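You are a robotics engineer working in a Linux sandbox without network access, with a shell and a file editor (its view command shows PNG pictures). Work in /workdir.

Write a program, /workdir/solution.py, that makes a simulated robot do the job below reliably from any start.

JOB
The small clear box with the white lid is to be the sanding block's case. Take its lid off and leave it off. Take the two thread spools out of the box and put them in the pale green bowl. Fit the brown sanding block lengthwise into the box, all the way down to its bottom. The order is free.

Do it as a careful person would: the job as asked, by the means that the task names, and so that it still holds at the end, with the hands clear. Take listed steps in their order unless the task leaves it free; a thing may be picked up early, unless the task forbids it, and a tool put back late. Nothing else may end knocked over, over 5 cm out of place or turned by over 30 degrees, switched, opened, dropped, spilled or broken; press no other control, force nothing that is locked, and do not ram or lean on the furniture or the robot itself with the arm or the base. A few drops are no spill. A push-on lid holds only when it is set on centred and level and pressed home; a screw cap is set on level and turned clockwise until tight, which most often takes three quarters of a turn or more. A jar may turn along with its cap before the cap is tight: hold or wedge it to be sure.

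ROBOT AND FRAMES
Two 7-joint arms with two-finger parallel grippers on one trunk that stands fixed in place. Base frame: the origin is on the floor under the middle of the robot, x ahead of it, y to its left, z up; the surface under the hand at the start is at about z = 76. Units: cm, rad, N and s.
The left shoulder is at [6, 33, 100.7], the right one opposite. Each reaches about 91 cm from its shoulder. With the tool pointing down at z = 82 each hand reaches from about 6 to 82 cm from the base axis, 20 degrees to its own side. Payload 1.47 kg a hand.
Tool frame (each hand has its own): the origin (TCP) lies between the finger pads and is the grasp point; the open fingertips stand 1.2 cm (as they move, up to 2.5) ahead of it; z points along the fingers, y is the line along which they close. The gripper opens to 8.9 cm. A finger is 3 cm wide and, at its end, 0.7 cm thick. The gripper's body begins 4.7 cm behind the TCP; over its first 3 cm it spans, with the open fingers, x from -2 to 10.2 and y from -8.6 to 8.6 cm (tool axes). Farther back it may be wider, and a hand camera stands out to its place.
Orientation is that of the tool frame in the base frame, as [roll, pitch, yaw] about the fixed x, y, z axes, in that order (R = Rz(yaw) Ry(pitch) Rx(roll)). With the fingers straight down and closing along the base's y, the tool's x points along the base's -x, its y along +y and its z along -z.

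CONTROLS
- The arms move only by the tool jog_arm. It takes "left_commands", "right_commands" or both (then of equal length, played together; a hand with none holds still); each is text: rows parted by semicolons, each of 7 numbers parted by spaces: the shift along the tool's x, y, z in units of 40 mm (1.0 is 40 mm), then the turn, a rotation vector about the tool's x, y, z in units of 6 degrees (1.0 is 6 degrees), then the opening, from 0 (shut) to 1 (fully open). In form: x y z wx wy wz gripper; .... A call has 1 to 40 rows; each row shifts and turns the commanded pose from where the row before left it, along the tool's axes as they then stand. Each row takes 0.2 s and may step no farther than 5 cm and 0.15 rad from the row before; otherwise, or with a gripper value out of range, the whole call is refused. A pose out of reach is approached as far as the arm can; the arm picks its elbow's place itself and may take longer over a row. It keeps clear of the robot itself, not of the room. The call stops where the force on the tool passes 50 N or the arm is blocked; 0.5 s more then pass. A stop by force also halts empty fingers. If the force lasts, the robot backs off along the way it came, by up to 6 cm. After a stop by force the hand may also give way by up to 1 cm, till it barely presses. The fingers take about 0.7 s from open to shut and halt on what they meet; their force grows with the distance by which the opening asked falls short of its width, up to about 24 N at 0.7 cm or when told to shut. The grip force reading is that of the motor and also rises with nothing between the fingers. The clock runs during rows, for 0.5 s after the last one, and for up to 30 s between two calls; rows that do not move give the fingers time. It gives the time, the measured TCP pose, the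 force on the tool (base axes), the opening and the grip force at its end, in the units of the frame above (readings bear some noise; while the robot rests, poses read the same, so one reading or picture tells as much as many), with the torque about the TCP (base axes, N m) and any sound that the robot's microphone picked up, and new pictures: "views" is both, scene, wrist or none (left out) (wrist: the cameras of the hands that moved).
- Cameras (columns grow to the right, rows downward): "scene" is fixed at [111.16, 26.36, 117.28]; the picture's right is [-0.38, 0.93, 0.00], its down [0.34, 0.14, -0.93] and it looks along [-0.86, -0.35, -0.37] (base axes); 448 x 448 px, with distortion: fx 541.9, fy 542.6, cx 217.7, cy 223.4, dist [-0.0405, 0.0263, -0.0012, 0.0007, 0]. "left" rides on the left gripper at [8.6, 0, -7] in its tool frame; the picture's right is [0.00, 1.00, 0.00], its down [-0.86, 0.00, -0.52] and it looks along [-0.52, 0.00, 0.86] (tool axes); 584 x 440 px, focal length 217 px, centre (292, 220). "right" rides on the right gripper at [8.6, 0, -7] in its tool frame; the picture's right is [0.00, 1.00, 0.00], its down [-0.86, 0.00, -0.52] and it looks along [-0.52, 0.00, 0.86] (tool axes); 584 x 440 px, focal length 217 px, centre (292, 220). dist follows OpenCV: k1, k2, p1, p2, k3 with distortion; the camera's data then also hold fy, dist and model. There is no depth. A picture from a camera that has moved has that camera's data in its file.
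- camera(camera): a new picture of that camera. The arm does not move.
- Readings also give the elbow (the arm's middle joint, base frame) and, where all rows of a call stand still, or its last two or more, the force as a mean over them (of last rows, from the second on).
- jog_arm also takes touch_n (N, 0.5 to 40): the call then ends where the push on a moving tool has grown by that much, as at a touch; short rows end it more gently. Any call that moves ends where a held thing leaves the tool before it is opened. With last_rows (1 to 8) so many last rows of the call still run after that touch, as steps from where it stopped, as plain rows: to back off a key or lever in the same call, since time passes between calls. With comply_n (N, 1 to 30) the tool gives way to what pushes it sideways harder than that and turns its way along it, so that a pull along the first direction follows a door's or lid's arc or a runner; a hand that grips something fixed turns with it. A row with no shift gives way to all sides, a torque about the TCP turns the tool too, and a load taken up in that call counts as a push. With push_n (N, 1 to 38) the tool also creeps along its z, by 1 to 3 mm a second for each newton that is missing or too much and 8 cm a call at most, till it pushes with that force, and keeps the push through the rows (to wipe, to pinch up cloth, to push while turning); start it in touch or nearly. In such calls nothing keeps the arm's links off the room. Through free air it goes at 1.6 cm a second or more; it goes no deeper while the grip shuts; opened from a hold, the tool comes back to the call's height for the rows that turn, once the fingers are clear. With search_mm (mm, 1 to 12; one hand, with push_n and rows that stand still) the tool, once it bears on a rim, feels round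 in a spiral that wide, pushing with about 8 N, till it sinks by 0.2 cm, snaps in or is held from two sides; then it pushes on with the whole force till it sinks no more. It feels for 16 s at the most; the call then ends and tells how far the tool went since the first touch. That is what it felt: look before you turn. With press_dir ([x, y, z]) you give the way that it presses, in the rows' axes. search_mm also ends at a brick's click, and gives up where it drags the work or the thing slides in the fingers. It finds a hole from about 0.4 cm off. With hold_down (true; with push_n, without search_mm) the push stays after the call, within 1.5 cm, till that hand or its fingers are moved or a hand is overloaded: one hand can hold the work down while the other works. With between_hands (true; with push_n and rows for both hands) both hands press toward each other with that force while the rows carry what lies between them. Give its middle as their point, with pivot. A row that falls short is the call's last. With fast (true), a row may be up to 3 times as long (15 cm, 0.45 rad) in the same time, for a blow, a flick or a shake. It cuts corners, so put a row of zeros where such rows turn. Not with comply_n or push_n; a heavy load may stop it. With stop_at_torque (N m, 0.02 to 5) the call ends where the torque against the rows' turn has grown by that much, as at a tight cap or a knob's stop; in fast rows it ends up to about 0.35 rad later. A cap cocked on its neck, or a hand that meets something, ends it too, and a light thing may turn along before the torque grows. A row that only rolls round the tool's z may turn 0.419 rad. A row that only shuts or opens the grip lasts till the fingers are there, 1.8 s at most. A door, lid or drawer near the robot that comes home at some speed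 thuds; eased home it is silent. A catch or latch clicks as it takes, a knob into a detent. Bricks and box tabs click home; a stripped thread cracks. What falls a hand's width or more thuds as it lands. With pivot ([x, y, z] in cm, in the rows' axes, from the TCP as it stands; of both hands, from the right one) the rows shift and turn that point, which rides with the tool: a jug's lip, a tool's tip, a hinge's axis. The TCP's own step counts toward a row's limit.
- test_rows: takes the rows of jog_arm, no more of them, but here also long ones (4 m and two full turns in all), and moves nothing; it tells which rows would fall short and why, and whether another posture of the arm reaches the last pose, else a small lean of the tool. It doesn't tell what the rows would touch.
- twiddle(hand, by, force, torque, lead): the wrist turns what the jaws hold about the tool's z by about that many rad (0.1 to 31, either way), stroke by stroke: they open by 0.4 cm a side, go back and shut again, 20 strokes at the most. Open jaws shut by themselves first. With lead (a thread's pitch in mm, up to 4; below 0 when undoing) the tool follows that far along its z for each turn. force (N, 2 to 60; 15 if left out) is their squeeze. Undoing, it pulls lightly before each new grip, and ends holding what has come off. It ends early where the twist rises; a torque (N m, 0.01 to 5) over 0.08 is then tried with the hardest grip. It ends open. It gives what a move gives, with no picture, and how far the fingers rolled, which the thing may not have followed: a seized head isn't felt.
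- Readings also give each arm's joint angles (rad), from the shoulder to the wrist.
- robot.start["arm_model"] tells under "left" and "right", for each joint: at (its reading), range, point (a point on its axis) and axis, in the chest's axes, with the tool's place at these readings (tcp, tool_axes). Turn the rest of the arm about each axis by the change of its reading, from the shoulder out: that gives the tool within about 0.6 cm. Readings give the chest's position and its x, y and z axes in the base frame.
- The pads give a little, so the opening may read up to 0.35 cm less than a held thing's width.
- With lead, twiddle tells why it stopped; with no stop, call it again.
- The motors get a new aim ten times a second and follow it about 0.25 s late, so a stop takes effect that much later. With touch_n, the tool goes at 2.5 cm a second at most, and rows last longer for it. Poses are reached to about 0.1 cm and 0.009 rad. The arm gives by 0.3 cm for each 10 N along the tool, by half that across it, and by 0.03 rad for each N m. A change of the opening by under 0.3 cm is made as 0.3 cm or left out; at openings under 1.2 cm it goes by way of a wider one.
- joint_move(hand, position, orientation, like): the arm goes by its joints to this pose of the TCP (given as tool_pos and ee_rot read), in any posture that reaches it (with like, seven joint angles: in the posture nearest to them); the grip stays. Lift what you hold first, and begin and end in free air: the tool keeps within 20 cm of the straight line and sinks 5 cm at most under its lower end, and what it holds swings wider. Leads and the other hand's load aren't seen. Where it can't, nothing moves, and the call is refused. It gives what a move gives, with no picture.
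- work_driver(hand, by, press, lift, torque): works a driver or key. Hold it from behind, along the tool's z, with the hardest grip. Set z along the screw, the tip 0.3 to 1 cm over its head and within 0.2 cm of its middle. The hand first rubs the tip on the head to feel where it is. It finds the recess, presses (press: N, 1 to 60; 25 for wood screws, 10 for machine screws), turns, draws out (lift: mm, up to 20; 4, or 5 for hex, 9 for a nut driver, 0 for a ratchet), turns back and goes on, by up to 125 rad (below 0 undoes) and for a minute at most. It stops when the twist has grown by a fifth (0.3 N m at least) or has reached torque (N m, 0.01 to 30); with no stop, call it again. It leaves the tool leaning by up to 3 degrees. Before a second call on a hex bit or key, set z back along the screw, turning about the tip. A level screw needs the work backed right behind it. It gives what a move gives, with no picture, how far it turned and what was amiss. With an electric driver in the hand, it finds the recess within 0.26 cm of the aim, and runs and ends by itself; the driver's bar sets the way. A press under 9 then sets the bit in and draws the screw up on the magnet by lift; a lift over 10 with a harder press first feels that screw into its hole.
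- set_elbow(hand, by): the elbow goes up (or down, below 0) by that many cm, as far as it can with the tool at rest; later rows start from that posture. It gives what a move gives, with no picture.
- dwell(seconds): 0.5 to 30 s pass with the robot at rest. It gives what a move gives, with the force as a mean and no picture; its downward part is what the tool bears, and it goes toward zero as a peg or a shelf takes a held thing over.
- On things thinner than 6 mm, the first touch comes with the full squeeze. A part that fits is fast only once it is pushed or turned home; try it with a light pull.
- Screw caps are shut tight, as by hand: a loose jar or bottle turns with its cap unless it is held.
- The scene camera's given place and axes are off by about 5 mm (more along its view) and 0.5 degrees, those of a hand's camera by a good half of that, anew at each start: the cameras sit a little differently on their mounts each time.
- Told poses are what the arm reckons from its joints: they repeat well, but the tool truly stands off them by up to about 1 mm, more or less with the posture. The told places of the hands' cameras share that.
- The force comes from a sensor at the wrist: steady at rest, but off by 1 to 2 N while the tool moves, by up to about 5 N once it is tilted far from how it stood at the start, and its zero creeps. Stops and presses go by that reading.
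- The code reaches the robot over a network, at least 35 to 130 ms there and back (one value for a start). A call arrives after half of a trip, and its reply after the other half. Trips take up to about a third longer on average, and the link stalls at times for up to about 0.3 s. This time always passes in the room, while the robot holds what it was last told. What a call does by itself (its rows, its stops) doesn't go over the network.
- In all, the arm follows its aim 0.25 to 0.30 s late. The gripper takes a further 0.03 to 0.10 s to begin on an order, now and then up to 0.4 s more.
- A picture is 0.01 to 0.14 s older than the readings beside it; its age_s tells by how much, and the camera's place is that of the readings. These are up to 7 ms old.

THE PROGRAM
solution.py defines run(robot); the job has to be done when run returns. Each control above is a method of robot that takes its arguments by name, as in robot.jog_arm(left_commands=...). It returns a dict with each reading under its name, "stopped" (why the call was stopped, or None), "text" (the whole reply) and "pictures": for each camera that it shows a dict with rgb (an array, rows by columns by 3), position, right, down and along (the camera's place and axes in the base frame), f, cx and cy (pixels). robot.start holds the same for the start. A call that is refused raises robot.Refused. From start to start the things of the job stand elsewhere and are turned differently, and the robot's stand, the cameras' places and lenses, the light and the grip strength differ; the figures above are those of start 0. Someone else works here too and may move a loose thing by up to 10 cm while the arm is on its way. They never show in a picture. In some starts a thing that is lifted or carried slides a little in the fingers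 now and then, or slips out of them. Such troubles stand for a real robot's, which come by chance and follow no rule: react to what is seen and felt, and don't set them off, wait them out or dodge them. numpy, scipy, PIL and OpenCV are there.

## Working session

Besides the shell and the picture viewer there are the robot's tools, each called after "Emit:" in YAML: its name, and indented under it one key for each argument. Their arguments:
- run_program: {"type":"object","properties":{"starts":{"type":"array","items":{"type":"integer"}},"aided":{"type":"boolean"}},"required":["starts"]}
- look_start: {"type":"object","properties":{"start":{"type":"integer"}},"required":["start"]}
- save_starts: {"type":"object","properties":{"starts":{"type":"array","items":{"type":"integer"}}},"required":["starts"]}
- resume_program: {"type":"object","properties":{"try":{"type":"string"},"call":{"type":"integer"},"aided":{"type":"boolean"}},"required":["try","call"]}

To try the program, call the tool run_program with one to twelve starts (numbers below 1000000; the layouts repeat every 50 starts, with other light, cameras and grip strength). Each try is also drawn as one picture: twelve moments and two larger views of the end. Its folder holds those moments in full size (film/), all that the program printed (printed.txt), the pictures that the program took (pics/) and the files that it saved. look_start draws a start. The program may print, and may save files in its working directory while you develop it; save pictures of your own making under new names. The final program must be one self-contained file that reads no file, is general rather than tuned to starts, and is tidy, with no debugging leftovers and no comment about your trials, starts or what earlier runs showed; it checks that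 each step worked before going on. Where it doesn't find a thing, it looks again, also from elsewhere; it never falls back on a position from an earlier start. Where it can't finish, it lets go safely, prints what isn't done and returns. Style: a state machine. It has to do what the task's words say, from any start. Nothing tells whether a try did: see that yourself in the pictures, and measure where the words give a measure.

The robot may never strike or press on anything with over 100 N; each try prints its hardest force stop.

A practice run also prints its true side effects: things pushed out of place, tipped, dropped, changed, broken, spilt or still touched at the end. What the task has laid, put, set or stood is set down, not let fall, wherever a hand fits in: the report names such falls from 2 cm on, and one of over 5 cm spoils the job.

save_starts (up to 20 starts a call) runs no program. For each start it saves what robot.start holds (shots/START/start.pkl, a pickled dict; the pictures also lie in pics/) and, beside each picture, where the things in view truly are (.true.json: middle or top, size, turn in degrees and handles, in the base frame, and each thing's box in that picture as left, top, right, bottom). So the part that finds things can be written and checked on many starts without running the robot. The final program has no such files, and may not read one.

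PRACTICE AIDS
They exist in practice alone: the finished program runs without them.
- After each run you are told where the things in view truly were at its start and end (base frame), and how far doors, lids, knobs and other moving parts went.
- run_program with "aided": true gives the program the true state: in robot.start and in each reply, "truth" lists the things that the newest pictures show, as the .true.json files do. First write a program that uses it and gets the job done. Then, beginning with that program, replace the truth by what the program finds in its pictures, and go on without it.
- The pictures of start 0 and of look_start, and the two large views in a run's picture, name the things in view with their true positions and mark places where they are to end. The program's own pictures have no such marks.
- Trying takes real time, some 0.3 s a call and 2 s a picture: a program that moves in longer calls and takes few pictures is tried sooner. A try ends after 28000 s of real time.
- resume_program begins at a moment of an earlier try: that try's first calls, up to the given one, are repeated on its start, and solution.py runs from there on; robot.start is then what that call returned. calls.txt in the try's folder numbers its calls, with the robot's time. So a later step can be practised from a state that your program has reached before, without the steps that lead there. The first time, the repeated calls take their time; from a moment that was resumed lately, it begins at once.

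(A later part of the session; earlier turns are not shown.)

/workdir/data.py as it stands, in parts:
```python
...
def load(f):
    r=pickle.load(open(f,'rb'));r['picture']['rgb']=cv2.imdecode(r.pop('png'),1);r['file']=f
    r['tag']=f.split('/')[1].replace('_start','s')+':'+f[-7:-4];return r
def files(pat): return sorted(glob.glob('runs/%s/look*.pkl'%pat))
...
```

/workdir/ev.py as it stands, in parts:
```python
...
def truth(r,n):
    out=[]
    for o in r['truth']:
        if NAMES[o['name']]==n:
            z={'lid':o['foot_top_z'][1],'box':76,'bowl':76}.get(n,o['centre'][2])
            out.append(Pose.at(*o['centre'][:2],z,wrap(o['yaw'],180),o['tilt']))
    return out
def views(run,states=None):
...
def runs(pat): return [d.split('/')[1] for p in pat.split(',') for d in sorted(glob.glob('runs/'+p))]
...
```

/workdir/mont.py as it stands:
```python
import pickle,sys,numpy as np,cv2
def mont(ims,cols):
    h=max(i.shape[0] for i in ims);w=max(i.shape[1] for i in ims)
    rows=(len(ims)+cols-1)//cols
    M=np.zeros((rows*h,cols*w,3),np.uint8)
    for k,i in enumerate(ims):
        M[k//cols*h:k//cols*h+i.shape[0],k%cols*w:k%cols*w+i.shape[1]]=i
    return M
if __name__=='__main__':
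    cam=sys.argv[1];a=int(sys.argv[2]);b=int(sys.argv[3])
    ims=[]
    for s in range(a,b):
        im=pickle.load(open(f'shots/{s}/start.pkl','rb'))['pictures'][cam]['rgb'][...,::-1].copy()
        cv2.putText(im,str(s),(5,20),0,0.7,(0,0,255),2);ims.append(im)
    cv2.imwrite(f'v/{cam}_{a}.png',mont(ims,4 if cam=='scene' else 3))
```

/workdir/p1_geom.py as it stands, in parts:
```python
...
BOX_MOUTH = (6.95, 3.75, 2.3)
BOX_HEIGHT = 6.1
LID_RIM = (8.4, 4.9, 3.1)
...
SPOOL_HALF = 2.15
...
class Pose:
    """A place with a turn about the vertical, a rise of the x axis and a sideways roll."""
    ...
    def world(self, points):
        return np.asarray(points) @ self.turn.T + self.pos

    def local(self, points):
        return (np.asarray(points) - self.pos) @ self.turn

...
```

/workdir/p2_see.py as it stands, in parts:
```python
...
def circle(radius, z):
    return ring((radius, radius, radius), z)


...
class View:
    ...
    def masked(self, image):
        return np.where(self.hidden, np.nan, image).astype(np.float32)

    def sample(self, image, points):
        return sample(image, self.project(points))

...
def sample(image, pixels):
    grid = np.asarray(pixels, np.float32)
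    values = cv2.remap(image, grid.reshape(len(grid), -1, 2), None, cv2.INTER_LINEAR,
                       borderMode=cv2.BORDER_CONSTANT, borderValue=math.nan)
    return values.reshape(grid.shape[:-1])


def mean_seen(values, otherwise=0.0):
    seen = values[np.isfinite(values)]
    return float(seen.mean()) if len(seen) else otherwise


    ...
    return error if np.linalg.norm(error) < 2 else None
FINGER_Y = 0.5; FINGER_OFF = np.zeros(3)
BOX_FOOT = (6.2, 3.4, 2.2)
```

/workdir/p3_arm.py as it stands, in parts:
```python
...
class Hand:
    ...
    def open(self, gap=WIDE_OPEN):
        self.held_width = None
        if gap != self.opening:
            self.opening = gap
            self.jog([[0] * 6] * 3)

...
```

```bash
cd /workdir && cat dev.py dev_truth.py p2_stub.py data.py ev.py c4.py
```

```text
# ======================= development only
import pickle, time, traceback
np.set_printoptions(precision=2, suppress=True, linewidth=200)
DEV = dict(state='', n=0, log=[], truth=None)
NAMES = {'notions box': 'box', 'lid': 'lid', 'bead bowl': 'bowl', 'sanding block': 'block', 'thread spool': 'spool'}
def _things(t): return (t['things'] if isinstance(t, dict) else t) or []
def _look(self):
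    r = self.link.robot.camera(camera=self.name)
    picture = r['pictures'][self.name]
    truth = [o for o in _things(r.get('truth')) if o['name'] in NAMES]
    p = self.pose
    rec = dict(picture={k: v for k, v in picture.items() if k != 'rgb'}, png=cv2.imencode('.png', picture['rgb'])[1], truth=truth, hand=self.name, pose=[*p.pos, p.yaw, p.lean, p.side], gap=self.gap, state=DEV['state'], held=self.held_width, err=self.camera_error.copy(), clock=self.link.readings['clock'],
               things={k: [*v.pos, v.yaw, v.lean, v.side] for k, v in DEV['job'].things.items()})
    pickle.dump(rec, open('look%03d.pkl' % DEV['n'], 'wb')); DEV['n'] += 1
    view = View(picture, self.pose, self.gap, self.camera_error)
    view.truth = truth
    return view
Hand.look = _look
_step = Job.step
def _stepped(self, state):
    DEV['state'], DEV['job'] = state.name, self
    g = self.grasp
    note('%s %.0fs n%d' % (state.name, self.hand.link.readings['clock'], DEV['n']), *( [g.hand, g.pose.pos, round(g.pose.yaw), round(g.pose.lean), round(g.pose.side), g.opening, round(g.cost, 1)] if state.name in ('PUT_SPOOL', 'FIT_BLOCK', 'SET_ASIDE') else []))
    if state.name == 'SET_ASIDE': print('aside', self.target, 'direct' if g.direct else 'planned')
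    if state.name == 'RECOVER':
        print('   at look', DEV['n'], 'clock', self.hand.link.readings['clock'])
    return _step(self, state)
Job.step = _stepped
def note(*a):
    with open('trace.txt', 'a') as f: print(*a, file=f)
_jog = Link.jog
def _jogged(self, **a):
    s = _jog(self, **a)
    h = 'left' if 'left_commands' in a else 'right'
    L = self.readings; p = DEV['job'].hands[h].pose
    extra = {k: str(v)[:70] for k, v in L.items() if not k.startswith(('left_', 'right_', 'chest', 'left joints', 'right joints', 'stopped in')) and k not in ('text', 'pictures', 'truth', 'clock', 'arm_model') and v}
    note('   %6.1f %s' % (L['clock'], h[0]), p.pos, '%.0f %.0f %.0f' % (p.yaw, p.lean, p.side), 'F', L[h+'_ft_force'], 'gap', L[h+'_finger_gap'], a.get('touch_n', ''), extra or '')
    return s
Link.jog = _jogged
_run = run
def run(robot):
    t = [o for o in _things(robot.start.get('truth')) if o['name'] == 'lid']
    if t: DEV['box0'] = t[0]['centre']
    t0 = time.process_time()
    _run(robot)
    print('looks', DEV['n'], 'cpu %.0f' % (time.process_time()-t0))

Job.MOST_SETBACKS = 5
def _get(view, n): return [o for o in view.truth if NAMES[o['name']] == n]
def find_lid(view, top, near=None):
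    for o in _get(view, 'lid'):
        if abs(o['foot_top_z'][1]-top) < 2: return Pose.at(*o['centre'][:2], top, wrap(o['yaw'], 180))
def find_held_block(view, hand, held): return held
def locate(view, name, things):
    if name == 'lid': return find_lid(view, LID_ON_TABLE)
    if name in THREADS:
        S = _get(view, 'spool')
        P = [Pose.at(*o['centre'], 0, 0) if o['tilt'] < 45 or o['tilt'] > 135 else Pose.at(*o['centre'], o['yaw'], 90) for o in S]
        for o in S:
            if o['tilt'] > 45: note('lying', o)
        if len(P) == 2: return P[THREADS.index(name)]
        other = things.get(THREADS[1-THREADS.index(name)])
        if P and (other is None or other.apart(P[0]) > 2): return P[0]
        return None
    for o in _get(view, name):
        if name == 'block':
            y0 = things['block'].yaw if 'block' in things else 0
            return Pose.at(*o['centre'], y0+wrap(o['yaw']-y0, 180))
        return Pose.at(*o['centre'][:2], TABLE, wrap(o['yaw'], 180) if name == 'box' else 0)
def find_camera_error(view): return np.zeros(3)
class View:
    def __init__(self, picture, pose, gap, err): self.picture = picture
    def is_bare(self, points):
        b = DEV['box0']
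        return points[:, 0].min() > b[0]-19 and points[:, 0].max() < b[0]+11
import pickle,glob,cv2,numpy as np,sys
from mont import mont
def load(f):
    r=pickle.load(open(f,'rb'));r['picture']['rgb']=cv2.imdecode(r.pop('png'),1);r['file']=f
    r['tag']=f.split('/')[1].replace('_start','s')+':'+f[-7:-4];return r
def files(pat): return sorted(glob.glob('runs/%s/look*.pkl'%pat))
def sheet(ims,tags,cols,out='v/a.png',scale=1):
    o=[]
    for im,t in zip(ims,tags):
        im=cv2.resize(im,None,fx=scale,fy=scale,interpolation=cv2.INTER_AREA if scale<1 else cv2.INTER_CUBIC).copy();cv2.putText(im,t,(3,12),0,0.42,(0,0,255),1);o.append(im)
    cv2.imwrite(out,mont(o,cols))
if __name__=='__main__':
    R=[load(f) for f in files(sys.argv[1])]
    if len(sys.argv)>2: R=[R[int(i)] for i in sys.argv[2:]]
    n=len(R);cols=2 if n<=4 else 3 if n<=9 else 4 if n<=16 else 5
    sheet([r['picture']['rgb'][:380,:,::-1] for r in R],[r['tag']+' '+r['state']+' '+r['hand'][0] for r in R],cols,scale=min(1,3.2/cols))
from data import *
import time
exec(open('p1_geom.py').read()+open('p2_see.py').read())
np.set_printoptions(precision=2,suppress=True,linewidth=200)
NAMES={'notions box':'box','lid':'lid','bead bowl':'bowl','sanding block':'block','thread spool':'spool'}
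def truth(r,n):
    out=[]
    for o in r['truth']:
        if NAMES[o['name']]==n:
            z={'lid':o['foot_top_z'][1],'box':76,'bowl':76}.get(n,o['centre'][2])
            out.append(Pose.at(*o['centre'][:2],z,wrap(o['yaw'],180),o['tilt']))
    return out
def views(run,states=None):
    R=[load(f) for f in files(run)];err={};col={}
    for r in R:
        if r['state']=='CALIBRATE':
            v=View(r['picture'],Pose.at(*r['pose']),r['gap'],np.zeros(3),None);col[r['hand']]=v.table_colour;e=find_camera_error(v)
            if e is not None: err[r['hand']]=e
    for r in R:
        if states and r['state'] not in states: continue
        v=View(r['picture'],Pose.at(*r['pose']),r['gap'],err[r['hand']],col[r['hand']]);v.err=err[r['hand']]
        r['things']={k:Pose.at(*p) for k,p in r['things'].items()}
        yield r,v
def runs(pat): return [d.split('/')[1] for p in pat.split(',') for d in sorted(glob.glob('runs/'+p))]
def draw(r,v,items,rows=380):
    im=r['picture']['rgb'][...,::-1].copy()
    c,_=cv2.findContours(v.hidden,cv2.RETR_LIST,cv2.CHAIN_APPROX_NONE);cv2.drawContours(im,c,-1,(255,128,0),1)
    for hull,pose,colr in items:
        if pose is None: continue
        uv=cv2.convexHull((v.project(pose.world(HULLS[hull]))*16).astype(np.int32))
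        cv2.polylines(im,[uv],True,colr,1,cv2.LINE_AA,4)
    return im[:rows]
from ev import *
# residual camera offset, in the hand frame, from free 4-dof fits of the block lying on the table; sizes of the others
E=[];ims=[];tags=[];S={}
for run in runs('016*'):
    for r,v in views(run):
        if r['state']=='CALIBRATE': print(r['tag'],v.err,v.table_colour.round(3))
        if r['state']=='PICK_BLOCK':
            t=truth(r,'block')[0];m=fit(v,HULLS['block'],v.likeness('brown'),t,(X,Y,Z,YAW))
            if m.shown>.6: E.append([*(m.pose.pos-t.pos)@v.hand.turn,m.pose.yaw-t.yaw,m.edged,v.hand.pos[2]])
        if r['state'] in('CHECK_LID','HOLD_BOX','CHECK_SPOOLS','PICK_SPOOL'):
            for n,c in(('lid','white'),('box','not table'),('bowl','pale green')):
                for t in truth(r,n):
                    if n=='box' and int(r['tag'][-3:])<8: continue
                    m=fit(v,HULLS[n],v.likeness(c),t,(X,Y,Z,YAW),.8)
                    if m.shown>.9: S.setdefault((n,round(t.pos[2]),r['state']),[]).append([*(m.pose.pos-t.pos),m.edged])
E=np.array(E);print(E[E[:,5]>83].mean(0),E[E[:,5]>83].std(0),E[E[:,5]<83].mean(0),E[E[:,5]<83].std(0))
for k,s in sorted(S.items()): print(k,len(s),np.mean(s,0),np.std(s,0),np.min(s,0)[3].round(2))
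```

```bash
cd /workdir && python - <<'E'
s=open('p2_see.py').read()
s=s.replace("FINGER_Y = 0.5; FINGER_OFF = np.zeros(3)\nBOX_FOOT = (6.2, 3.4, 2.2)\n","FINGER_Y = 0.5; FINGER_OFF = np.zeros(3)\n")
open('p2_see.py','w').write(s)
g=open('p1_geom.py').read()
g=g.replace("BOX_HEIGHT = 6.1","BOX_FOOT = (6.2, 3.4, 2.2)\nBOX_HEIGHT = 6.1")
open('p1_geom.py','w').write(g)
E
tail -3 p2_see.py; time python c4.py
```

```text
    error = eye - view.hand.local(view.eye)
    return error if np.linalg.norm(error) < 2 else None
FINGER_Y = 0.5; FINGER_OFF = np.zeros(3)
016s1:001 [-0.24  0.01 -0.24] [0.03 0.06]
016s1:002 [ 0.15 -0.04  0.61] [0.05 0.03]
016s13:001 [-0.03 -0.3  -0.08] [0.05 0.  ]
016s13:002 [ 0.28 -0.16  0.18] [0.05 0.03]
016s20:001 [ 0.14 -0.41  0.32] [0.04 0.06]
016s20:002 [ 0.03 -0.07  0.02] [0.04 0.02]
016s24:001 [ 0.22 -0.24  0.46] [0.07 0.03]
016s24:002 [0.43 0.02 0.41] [0.08 0.02]
016s3:001 [0.21 0.09 0.1 ] [0.05 0.07]
016s3:002 [-0.52 -0.36 -0.95] [0.01 0.05]
016s31:001 [ 0.11  0.14 -0.24] [0.04 0.02]
016s31:002 [ 0.01 -0.18 -0.  ] [0.05 0.02]
016s37:001 [ 0.06 -0.22  0.33] [0.04 0.05]
016s37:002 [0.59 0.19 0.21] [0.05 0.03]
016s4:001 [ 0.13 -0.15  0.11] [0.08 0.06]
016s4:002 [ 0.28 -0.04  0.39] [0.06 0.06]
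016s7:001 [ 0.37 -0.1   0.14] [0.06 0.04]
016s7:002 [ 0.58 -0.53  0.42] [0.11 0.01]
016s9:001 [-0.17 -0.25 -0.46] [0.04 0.06]
016s9:002 [ 0.72 -0.03  0.17] [0.03 0.07]
[-0.05 -0.06 -0.41  0.03  1.   86.48] [0.11 0.09 0.13 0.39 0.   0.08] [-0.01 -0.1  -0.3  -0.01  1.   79.  ] [0.09 0.07 0.06 0.33 0.   0.04]
('bowl', 76, 'CHECK_LID') 4 [ 0.15 -0.21  0.45  1.  ] [0.05 0.01 0.03 0.  ] 1.0
('bowl', 76, 'CHECK_SPOOLS') 45 [ 0.12 -0.01  0.16  1.  ] [0.12 0.07 0.09 0.  ] 1.0
('bowl', 76, 'HOLD_BOX') 4 [ 0.34 -0.24  0.38  0.99] [0.01 0.   0.01 0.  ] 0.99
('box', 76, 'CHECK_LID') 24 [ 0.1  -0.01  0.26  0.86] [0.15 0.07 0.15 0.05] 0.69
('box', 76, 'CHECK_SPOOLS') 10 [0.15 0.22 0.34 0.78] [0.08 0.14 0.08 0.08] 0.66
('lid', 79, 'CHECK_LID') 24 [0.02 0.38 0.43 1.  ] [0.15 0.11 0.12 0.  ] 1.0
('lid', 79, 'CHECK_SPOOLS') 1 [-0.01  0.27  0.49  1.  ] [0. 0. 0. 0.] 1.0
('lid', 83, 'CHECK_LID') 10 [ 0.07 -0.03  0.18  1.  ] [0.13 0.07 0.1  0.01] 0.98
('lid', 83, 'HOLD_BOX') 40 [ 0.28 -0.06  0.06  0.98] [0.12 0.06 0.11 0.03] 0.9
real	0m9.538s
user	0m9.284s
sys	0m0.185s
```

```bash
cd /workdir && python data.py 016_start1 && python - <<'E'
from data import *
r=load(files('016_start1')[5]);print(r['truth'])
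E
```

```text
[{'name': 'notions box', 'centre': [53.0, -10.0, 79.0], 'size': [16.2, 9.0, 6.1], 'yaw': 0.0, 'tilt': 0, 'foot_top_z': [76.0, 82.1]}, {'name': 'thread spool', 'centre': [50.0, -10.0, 78.5], 'size': [2.8, 2.8, 4.3], 'yaw': -90.0, 'tilt': 0, 'foot_top_z': [76.4, 80.7]}, {'name': 'bead bowl', 'centre': [47.3, 28.4, 78.6], 'size': [12.0, 11.7, 5.1], 'yaw': 44.0, 'tilt': 0, 'foot_top_z': [76.0, 81.1]}, {'name': 'thread spool', 'centre': [56.0, -10.0, 78.5], 'size': [2.8, 2.8, 4.3], 'yaw': -90.0, 'tilt': 0, 'foot_top_z': [76.4, 80.7]}, {'name': 'sanding block', 'centre': [54.2, 6.2, 77.5], 'size': [11.0, 6.2, 3.0], 'yaw': 23.0, 'tilt': 0, 'foot_top_z': [76.0, 79.0]}, {'name': 'lid', 'centre': [53.0, -10.0, 81.9], 'size': [17.0, 9.8, 1.7], 'yaw': 0.0, 'tilt': 0, 'foot_top_z': [81.1, 82.8]}]
```

View /workdir/v/a.png

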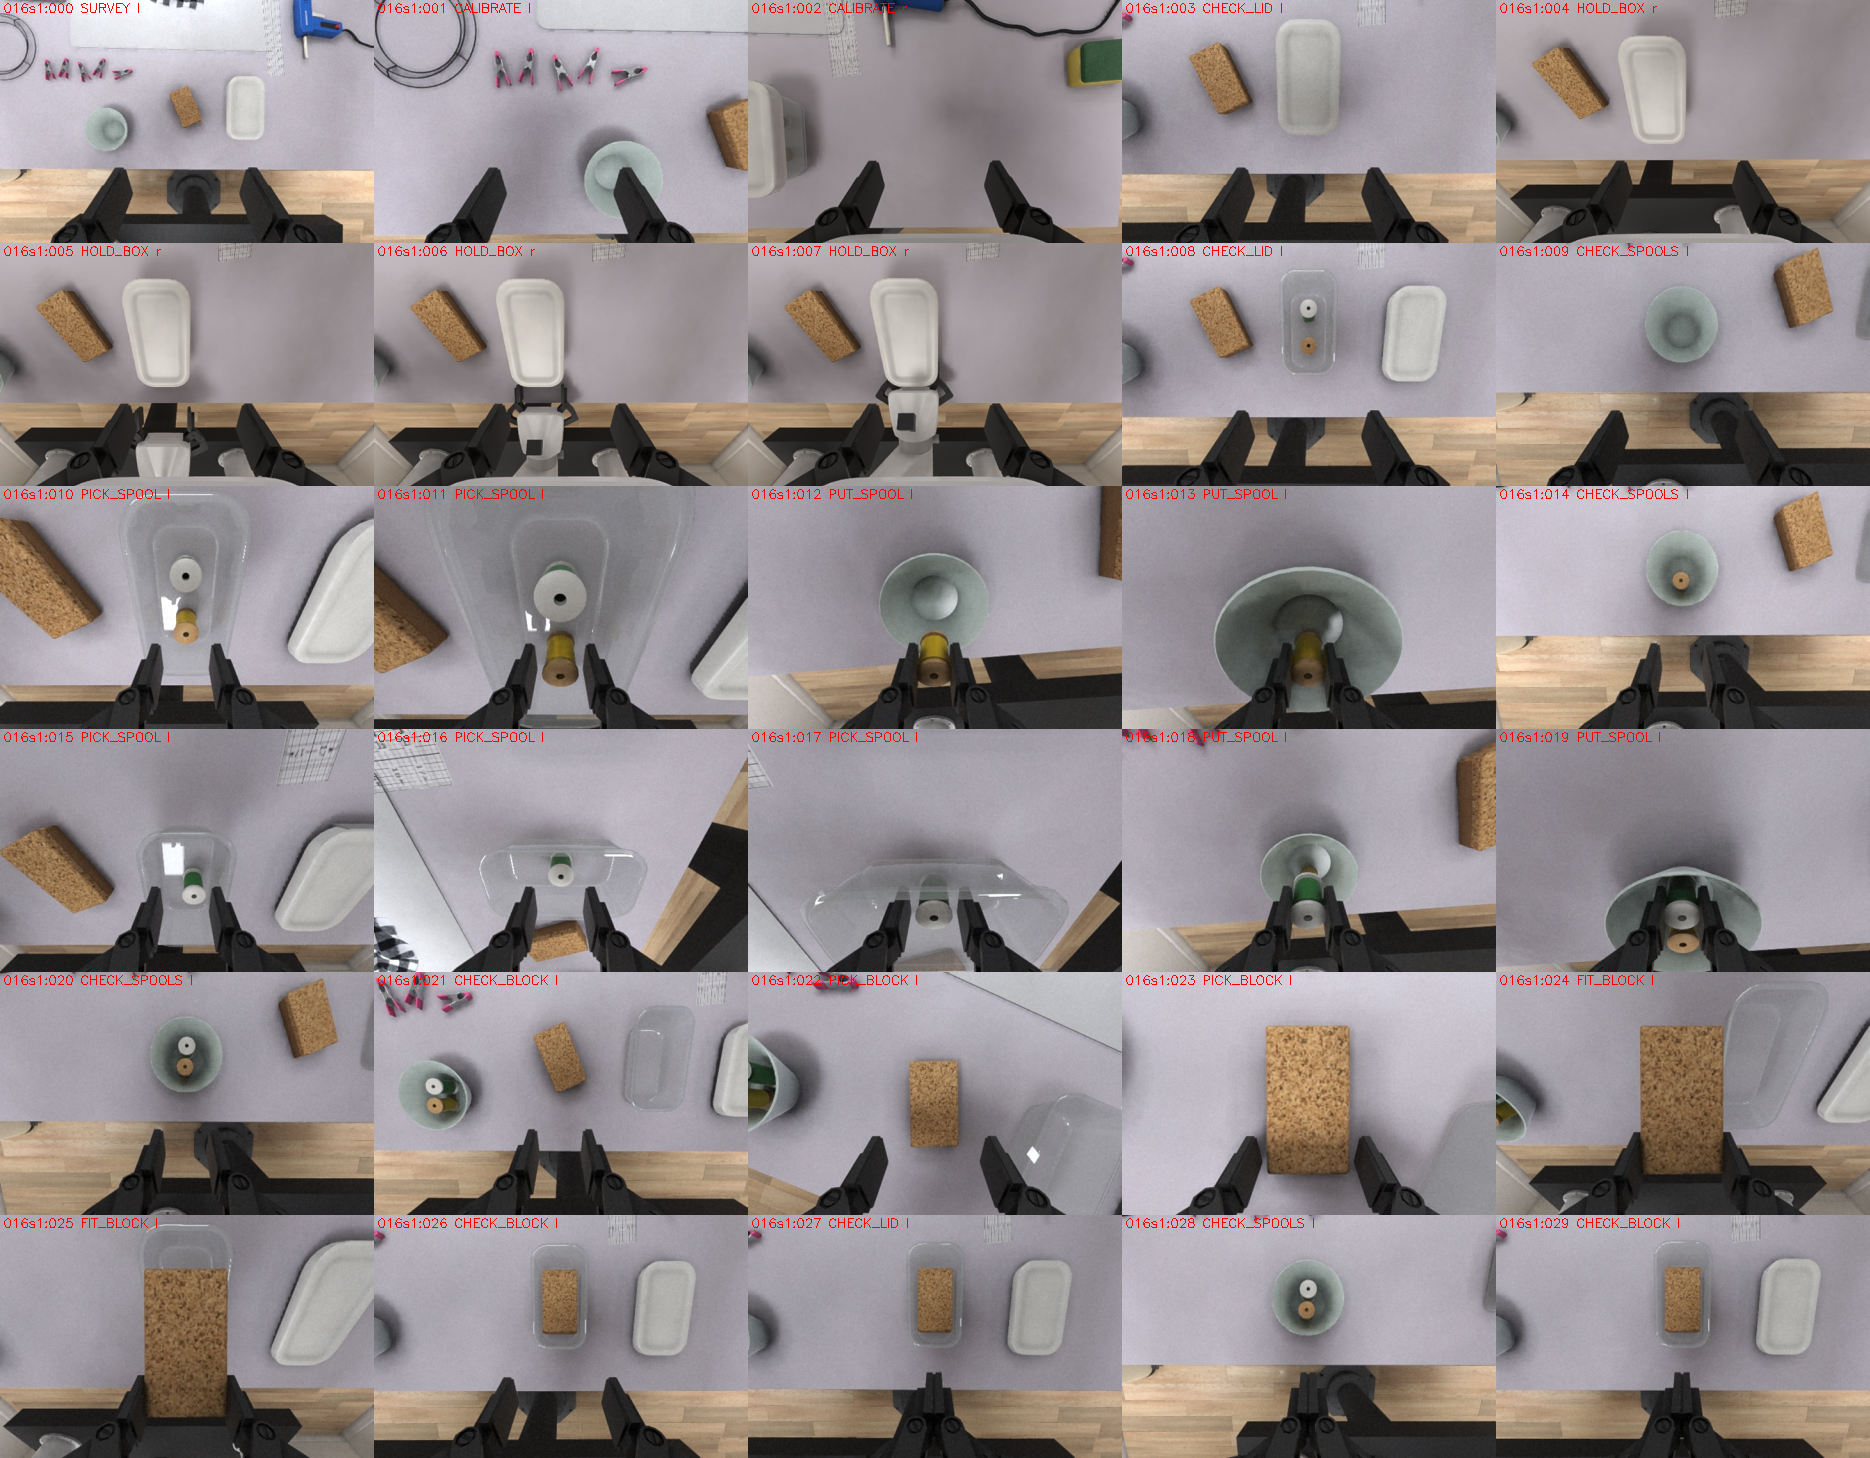

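```bash
cd /workdir && ls old runs | head -80; for d in runs/00* runs/01[0-4]*; do echo "== $d: $(grep -i -m2 'block' $d/printed.txt | cut -c1-150 | tr '\n' '|') ... $(grep -i 'block' $d/printed.txt | tail -1 | cut -c1-220)"; done 2>/dev/null | cut -c1-420 | head -40
```

```text
old:
e1.py
e10.py
e11.py
e2.py
e3.py
e4.py
e5.py
e6.py
e7.py
e8.py
e9.py
lib0.py
z1.py

runs:
003_start17
004_start17
005_start17
006_start17
007_start17
008_start17
009_start17
010_start17
011_start5
012_start5
013_start5
014_start5
015_start0
015_start2
015_start23
015_start28
016_start1
016_start13
016_start20
016_start24
016_start3
016_start31
016_start37
016_start4
016_start7
016_start9
== runs/003_start17: [{'name': 'notions box', 'centre': [58.0, -5.0, 79.0], 'size': [16.2, 9.0, 6.1], 'yaw': 0.0, 'tilt': 0, 'foot_top_z': [76.0, 82.1]}, {'name': 'thread |         sanding block [65.5, 19.8, 77.5] -107.0 0 [76.0, 79.0]| ...          sanding block [65.5, 19.8, 77.5] -107.0 0 [76.0, 79.0]
== runs/004_start17:          sanding block [65.5, 19.8, 77.5] -107.0 0 [76.0, 79.0]|         sanding block [65.5, 19.8, 77.5] -107.0 0 [76.0, 79.0]| ...          sanding block [65.5, 19.8, 77.5] -107.0 0 [76.0, 79.0]
== runs/005_start17:          sanding block [65.5, 19.8, 77.5] -107.0 0 [76.0, 79.0]| ...          sanding block [65.5, 19.8, 77.5] -107.0 0 [76.0, 79.0]
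== runs/006_start17: {'stopped': None, 'text': 'left hand would fall short: row 1 (row 1: joint 7 at its end (1 is at the shoulder); short by 0.0 cm and 1.885 rad; another|{'stopped': None, 'text': 'left hand would fall short: row 2 (row 2: the arm is stretched; short by 8.3 cm and 0.0 rad; no clear posture reaches the l| ...          sanding block [65.5, 19.8, 77.5] -107.0 0 [76.0, 79.0]
== runs/007_start17:          sanding block [65.5, 19.8, 77.5] -107.0 0 [76.0, 79.0]| ...          sanding block [65.5, 19.8, 77.5] -107.0 0 [76.0, 79.0]
== runs/008_start17:          sanding block [65.5, 19.8, 77.5] -107.0 0 [76.0, 79.0]|         sanding block [65.5, 19.8, 77.5] -107.0 0 [76.0, 79.0]| ...          sanding block [63.4, 23.9, 77.5] -104.0 0 [76.0, 79.0]
== runs/009_start17:  ... 
== runs/010_start17:  ... 
== runs/011_start5:  ... 
== runs/012_start5:  ... 
== runs/013_start5:  ... 
== runs/014_start5:  ... 
```

```bash
cd /workdir && for d in 009_start17 010_start17 011_start5 012_start5 013_start5 014_start5; do echo "== $d"; wc -l $d/printed.txt; tail -2 $d/printed.txt | cut -c1-330; done; for e in e8 e9 e10 e11; do echo "## $e"; grep -n '#' old/$e.py | head -8; done
```

```text
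== 009_start17
== 010_start17
== 011_start5
== 012_start5
== 013_start5
== 014_start5
## e8
## e9
## e10
## e11wc: 009_start17/printed.txt: No such file or directory
tail: cannot open '009_start17/printed.txt' for reading: No such file or directory
wc: 010_start17/printed.txt: No such file or directory
tail: cannot open '010_start17/printed.txt' for reading: No such file or directory
wc: 011_start5/printed.txt: No such file or directory
tail: cannot open '011_start5/printed.txt' for reading: No such file or directory
wc: 012_start5/printed.txt: No such file or directory
tail: cannot open '012_start5/printed.txt' for reading: No such file or directory
wc: 013_start5/printed.txt: No such file or directory
tail: cannot open '013_start5/printed.txt' for reading: No such file or directory
wc: 014_start5/printed.txt: No such file or directory
tail: cannot open '014_start5/printed.txt' for reading: No such file or directory
```

```bash
cd /workdir && ls runs/009_start17 runs/014_start5; wc old/e{7,8,9,10,11}.py; cat old/e9.py | head -50; cat old/e11.py | head -60
```

```text
runs/009_start17:
calls.txt
film
film.png
pics
printed.txt
solution.py

runs/014_start5:
calls.txt
film
film.png
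pics
printed.txt
solution.py
  55  297 2255 old/e7.py
  61  321 2429 old/e8.py
  26  148 1080 old/e9.py
  40  225 1806 old/e10.py
  29  195 1499 old/e11.py
 211 1186 9069 total
def sh(b, pic=False):
    if pic: b.pic('left'); b.pic('scene')
    print('         ', [(o['name'][:4], o['centre'], o['yaw'], o['tilt'], o['foot_top_z']) for o in b.last['truth'] if o['name'] in ('notions box', 'sanding block')])
def run(robot):
    b = Bot(robot); h = 'right'; l = 'left'
    b.g[l] = 0
    FL = rz(180)@DOWN
    R = rz(-.7)@ry(-5)@FL
    x, y = 58, -5.12
    b.go(l, [x+3.7, y, 85], R, step=.5, touch_n=3); sh(b)
    b.go(l, [x+3.7, y, 82], R, step=.1, touch_n=2); sh(b, 1)
    b.rel(l, [0, 0, .15]); sh(b)
    for i in range(6):
        b.rel(l, [.3, 0, 0], 2); sh(b)
    b.rel(l, [0, 0, -.15]); sh(b, 1)
    b.grip(l, 6.5/8.88); sh(b, 1)
    b.rel(l, [0, 0, 1], 4); sh(b)
    b.rel(l, [0, 0, 2], 4); sh(b)
    bx = things(b.last['truth'], 'notions box')[0]['centre']
    b.go(l, [bx[0]+2.5, bx[1], 87], FL, 0.2, step=1, touch_n=4)
    for i in range(12):
        b.rel(l, [0, 0, -.5], 3, touch_n=8, tag='press'); sh(b)
        if b.last['stopped']: break
    sh(b, 1)
    b.rel(l, [0, 0, 5], 6); sh(b)
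    b.go(l, [bx[0]-5, bx[1], 92], FL, step=1); sh(b, 1)
def sh(b, tag=''):
    print('     ', tag, round(b.last['clock']), [(o['name'][:4], o['centre'], o['yaw'], o['tilt'], o['foot_top_z']) for o in b.last['truth'] if o['name'] in ('notions box', 'sanding block')], b.p('left')[2], b.F('left')[2])
def cen(b, n): return np.array(things(b.last['truth'], n)[0]['centre'])
def run(robot):
    b = Bot(robot); h = 'right'; l = 'left'
    b.g[l] = 0
    say = b.say; b.say = lambda *a: None
    FL = rz(180)@DOWN
    b.pic(l); b.rel(l,[0,0,0])
    R = rz(things(b.last['truth'], 'notions box')[0]['yaw'])@ry(10)@FL
    bx = cen(b, 'notions box')
    b.go(l, [bx[0]+4.7, bx[1], 89], R)
    for i in range(2):
        b.go(l, b.p(l)+bx+[0, 0, 2.4]-cen(b, 'sanding block'), R, step=.4, touch_n=3); sh(b)
    b.grip(l, 0.8); sh(b)
    b.rel(l, [0, 0, 2], 4)
    b.go(l, [bx[0]+3.5, bx[1], 86], FL, 0.0, step=1, touch_n=4)
    b.go(l, [bx[0]+3.5, bx[1], 80], FL, step=.2, touch_n=5); sh(b)
    for f in (10, 20, 30, 38, 38, 38):
        b.rel(l, [0, 0, 0], 25, push_n=f, hold_down=True); sh(b, f)
    for k in range(3):
        b.last = robot.jog_arm(left_commands=';'.join(['0 0 0 0 0 %.2f 0' % w for w in [.5, .5, -.5, -.5, -.5, -.5, .5, .5]*4]), push_n=38, hold_down=True); sh(b, 'wig')
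    b.rel(l, [0, 0, 3], 4); sh(b, 'off')
    b.rel(l, [0, 0, 3], 4); sh(b, 'off')
    for k in range(4):
        b.last = robot.dwell(seconds=5); sh(b)
    b.rel(l, [0, 0, 6], 4)
    b.pic(l); b.pic('scene')
    b.go(h, [bx[0], bx[1]-16, 84], rx(55)@rz(90)@FL, 1); b.pic(h)
```

```bash
cd /workdir && python - <<'E'
import json,glob,collections
c=collections.defaultdict(list)
for f in glob.glob('shots/*/**/*.true.json',recursive=True):
    t=json.load(open(f)); t=t['things'] if isinstance(t,dict) else t
    for o in t: c[o['name']].append(o.get('size'))
for k,v in c.items(): print(k,len(v),v[0])
E
cat > c5.py <<'E'
from ev import *
# colours of spool parts, by truth
S={}
for run in runs('016*'):
    for r,v in views(run,('CHECK_LID','CHECK_SPOOLS','PICK_SPOOL')):
        if int(r['tag'][-3:])<8: continue
        for t in truth(r,'spool'):
            if t.lean>5: continue
            t=Pose(t.pos)
            face=t.world(circle(.85,SPOOL_HALF)); g=lambda im,p:mean_seen(v.sample(v.masked(im),p),np.nan)
            red,blue=g(v.red,face),g(v.blue,face)
            if not np.isfinite(red): continue
            n='yellow' if blue<-.2 else 'green'
            to=t.local(v.eye);d=np.linalg.norm(to);to/=d
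            grid=t.world([(x,y,SPOOL_HALF) for x in np.arange(-.4,.41,.05) for y in np.arange(-.4,.41,.05)])
            L=v.sample(v.light,grid);hole=np.nanmedian(v.sample(v.light,face))-np.nanmin(L)
            off=grid[np.nanargmin(L)]-t.pos
            s=np.hypot(*to[:2]);th=t.world([(1.25*to[0]/s,1.25*to[1]/s,z) for z in(-1,-.5,0,.5)])
            S.setdefault((n,'far' if d>19 else 'mid' if d>12.5 else 'near'),[]).append([red,blue,hole,*((g(v.red,th),g(v.blue,th)) if .3<s<.85 else (np.nan,np.nan)),*off[:2]])
for k,s in sorted(S.items()): print(k,len(s));print(np.nanpercentile(s,[0,10,50,90,100],axis=0).round(3))
E
python c5.py 2>&1 | grep -v Warn
```

```text
notions box 120 [16.2, 9.0, 6.1]
thread spool 225 [2.8, 2.8, 4.3]
bead bowl 120 [12.0, 11.7, 5.1]
sanding block 120 [11.0, 6.2, 3.0]
lid 120 [17.0, 9.8, 1.7]
spring clamp 240 [5.9, 1.3, 1.1]
fifth clamp jaw 87 None
fourth clamp jaw 63 None
third clamp jaw 39 None
second clamp jaw 21 None
glue stick 54 None
glue gun 3 [16.7, 14.0, 2.8]
glue gun trigger 3 None
  L=v.sample(v.light,grid);hole=np.nanmedian(v.sample(v.light,face))-np.nanmin(L)
Traceback (most recent call last):
  File "/workdir/c5.py", line 17, in <module>
    off=grid[np.nanargmin(L)]-t.pos
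             ~~~~~~~~~~~~^^^
ValueError: All-NaN slice encountered
```

```bash
cd /workdir && sed -i 's/L=v.sample(v.light,grid);/L=v.sample(v.light,grid)\n            if not np.isfinite(L).all(): continue\n            /' c5.py && python -W ignore c5.py
```

```text
('green', 'far') 43
[[-0.03 -0.08  0.77 -0.67 -0.61 -0.2  -0.2 ]
 [-0.02 -0.08  1.   -0.47 -0.47 -0.05 -0.1 ]
 [-0.02 -0.08  1.42 -0.31 -0.31  0.2   0.  ]
 [-0.02 -0.07  1.68 -0.13 -0.19  0.35  0.1 ]
 [-0.02 -0.07  1.78 -0.11 -0.17  0.4   0.15]]
('green', 'mid') 31
[[-0.03 -0.11  0.9  -0.67 -0.64 -0.1  -0.3 ]
 [-0.02 -0.09  1.13 -0.66 -0.63  0.   -0.25]
 [-0.02 -0.08  1.82 -0.58 -0.55  0.25 -0.05]
 [-0.01 -0.07  2.87 -0.18 -0.18  0.35  0.1 ]
 [-0.   -0.07  2.98 -0.08 -0.09  0.4   0.2 ]]
('green', 'near') 11
[[-0.02 -0.1   1.71 -0.57 -0.51  0.   -0.15]
 [-0.02 -0.09  2.38 -0.57 -0.51  0.1  -0.15]
 [-0.01 -0.08  2.8  -0.57 -0.51  0.3  -0.05]
 [-0.01 -0.08  2.87 -0.57 -0.51  0.35  0.15]
 [-0.01 -0.07  2.98 -0.57 -0.51  0.4   0.2 ]]
('yellow', 'far') 52
[[ 0.18 -0.44  0.63  0.09 -1.11 -0.15 -0.25]
 [ 0.19 -0.42  0.75  0.09 -1.08 -0.04 -0.1 ]
 [ 0.21 -0.41  1.05  0.1  -0.88  0.2   0.  ]
 [ 0.22 -0.4   1.37  0.13 -0.7   0.4   0.1 ]
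 [ 0.23 -0.36  1.71  0.17 -0.7   0.4   0.3 ]]
('yellow', 'mid') 19
[[ 0.18 -0.44  1.25  0.15 -1.39 -0.15 -0.1 ]
 [ 0.18 -0.41  1.3   0.16 -1.36 -0.02 -0.05]
 [ 0.2  -0.39  1.39  0.16 -1.17  0.15  0.05]
 [ 0.21 -0.39  1.51  0.17 -1.11  0.2   0.15]
 [ 0.23 -0.38  1.86  0.17 -1.06  0.25  0.2 ]]
('yellow', 'near') 1
[[ 0.21 -0.4   1.56  0.17 -1.3   0.    0.15]
 [ 0.21 -0.4   1.56  0.17 -1.3   0.    0.15]
 [ 0.21 -0.4   1.56  0.17 -1.3   0.    0.15]
 [ 0.21 -0.4   1.56  0.17 -1.3   0.    0.15]
 [ 0.21 -0.4   1.56  0.17 -1.3   0.    0.15]]
```

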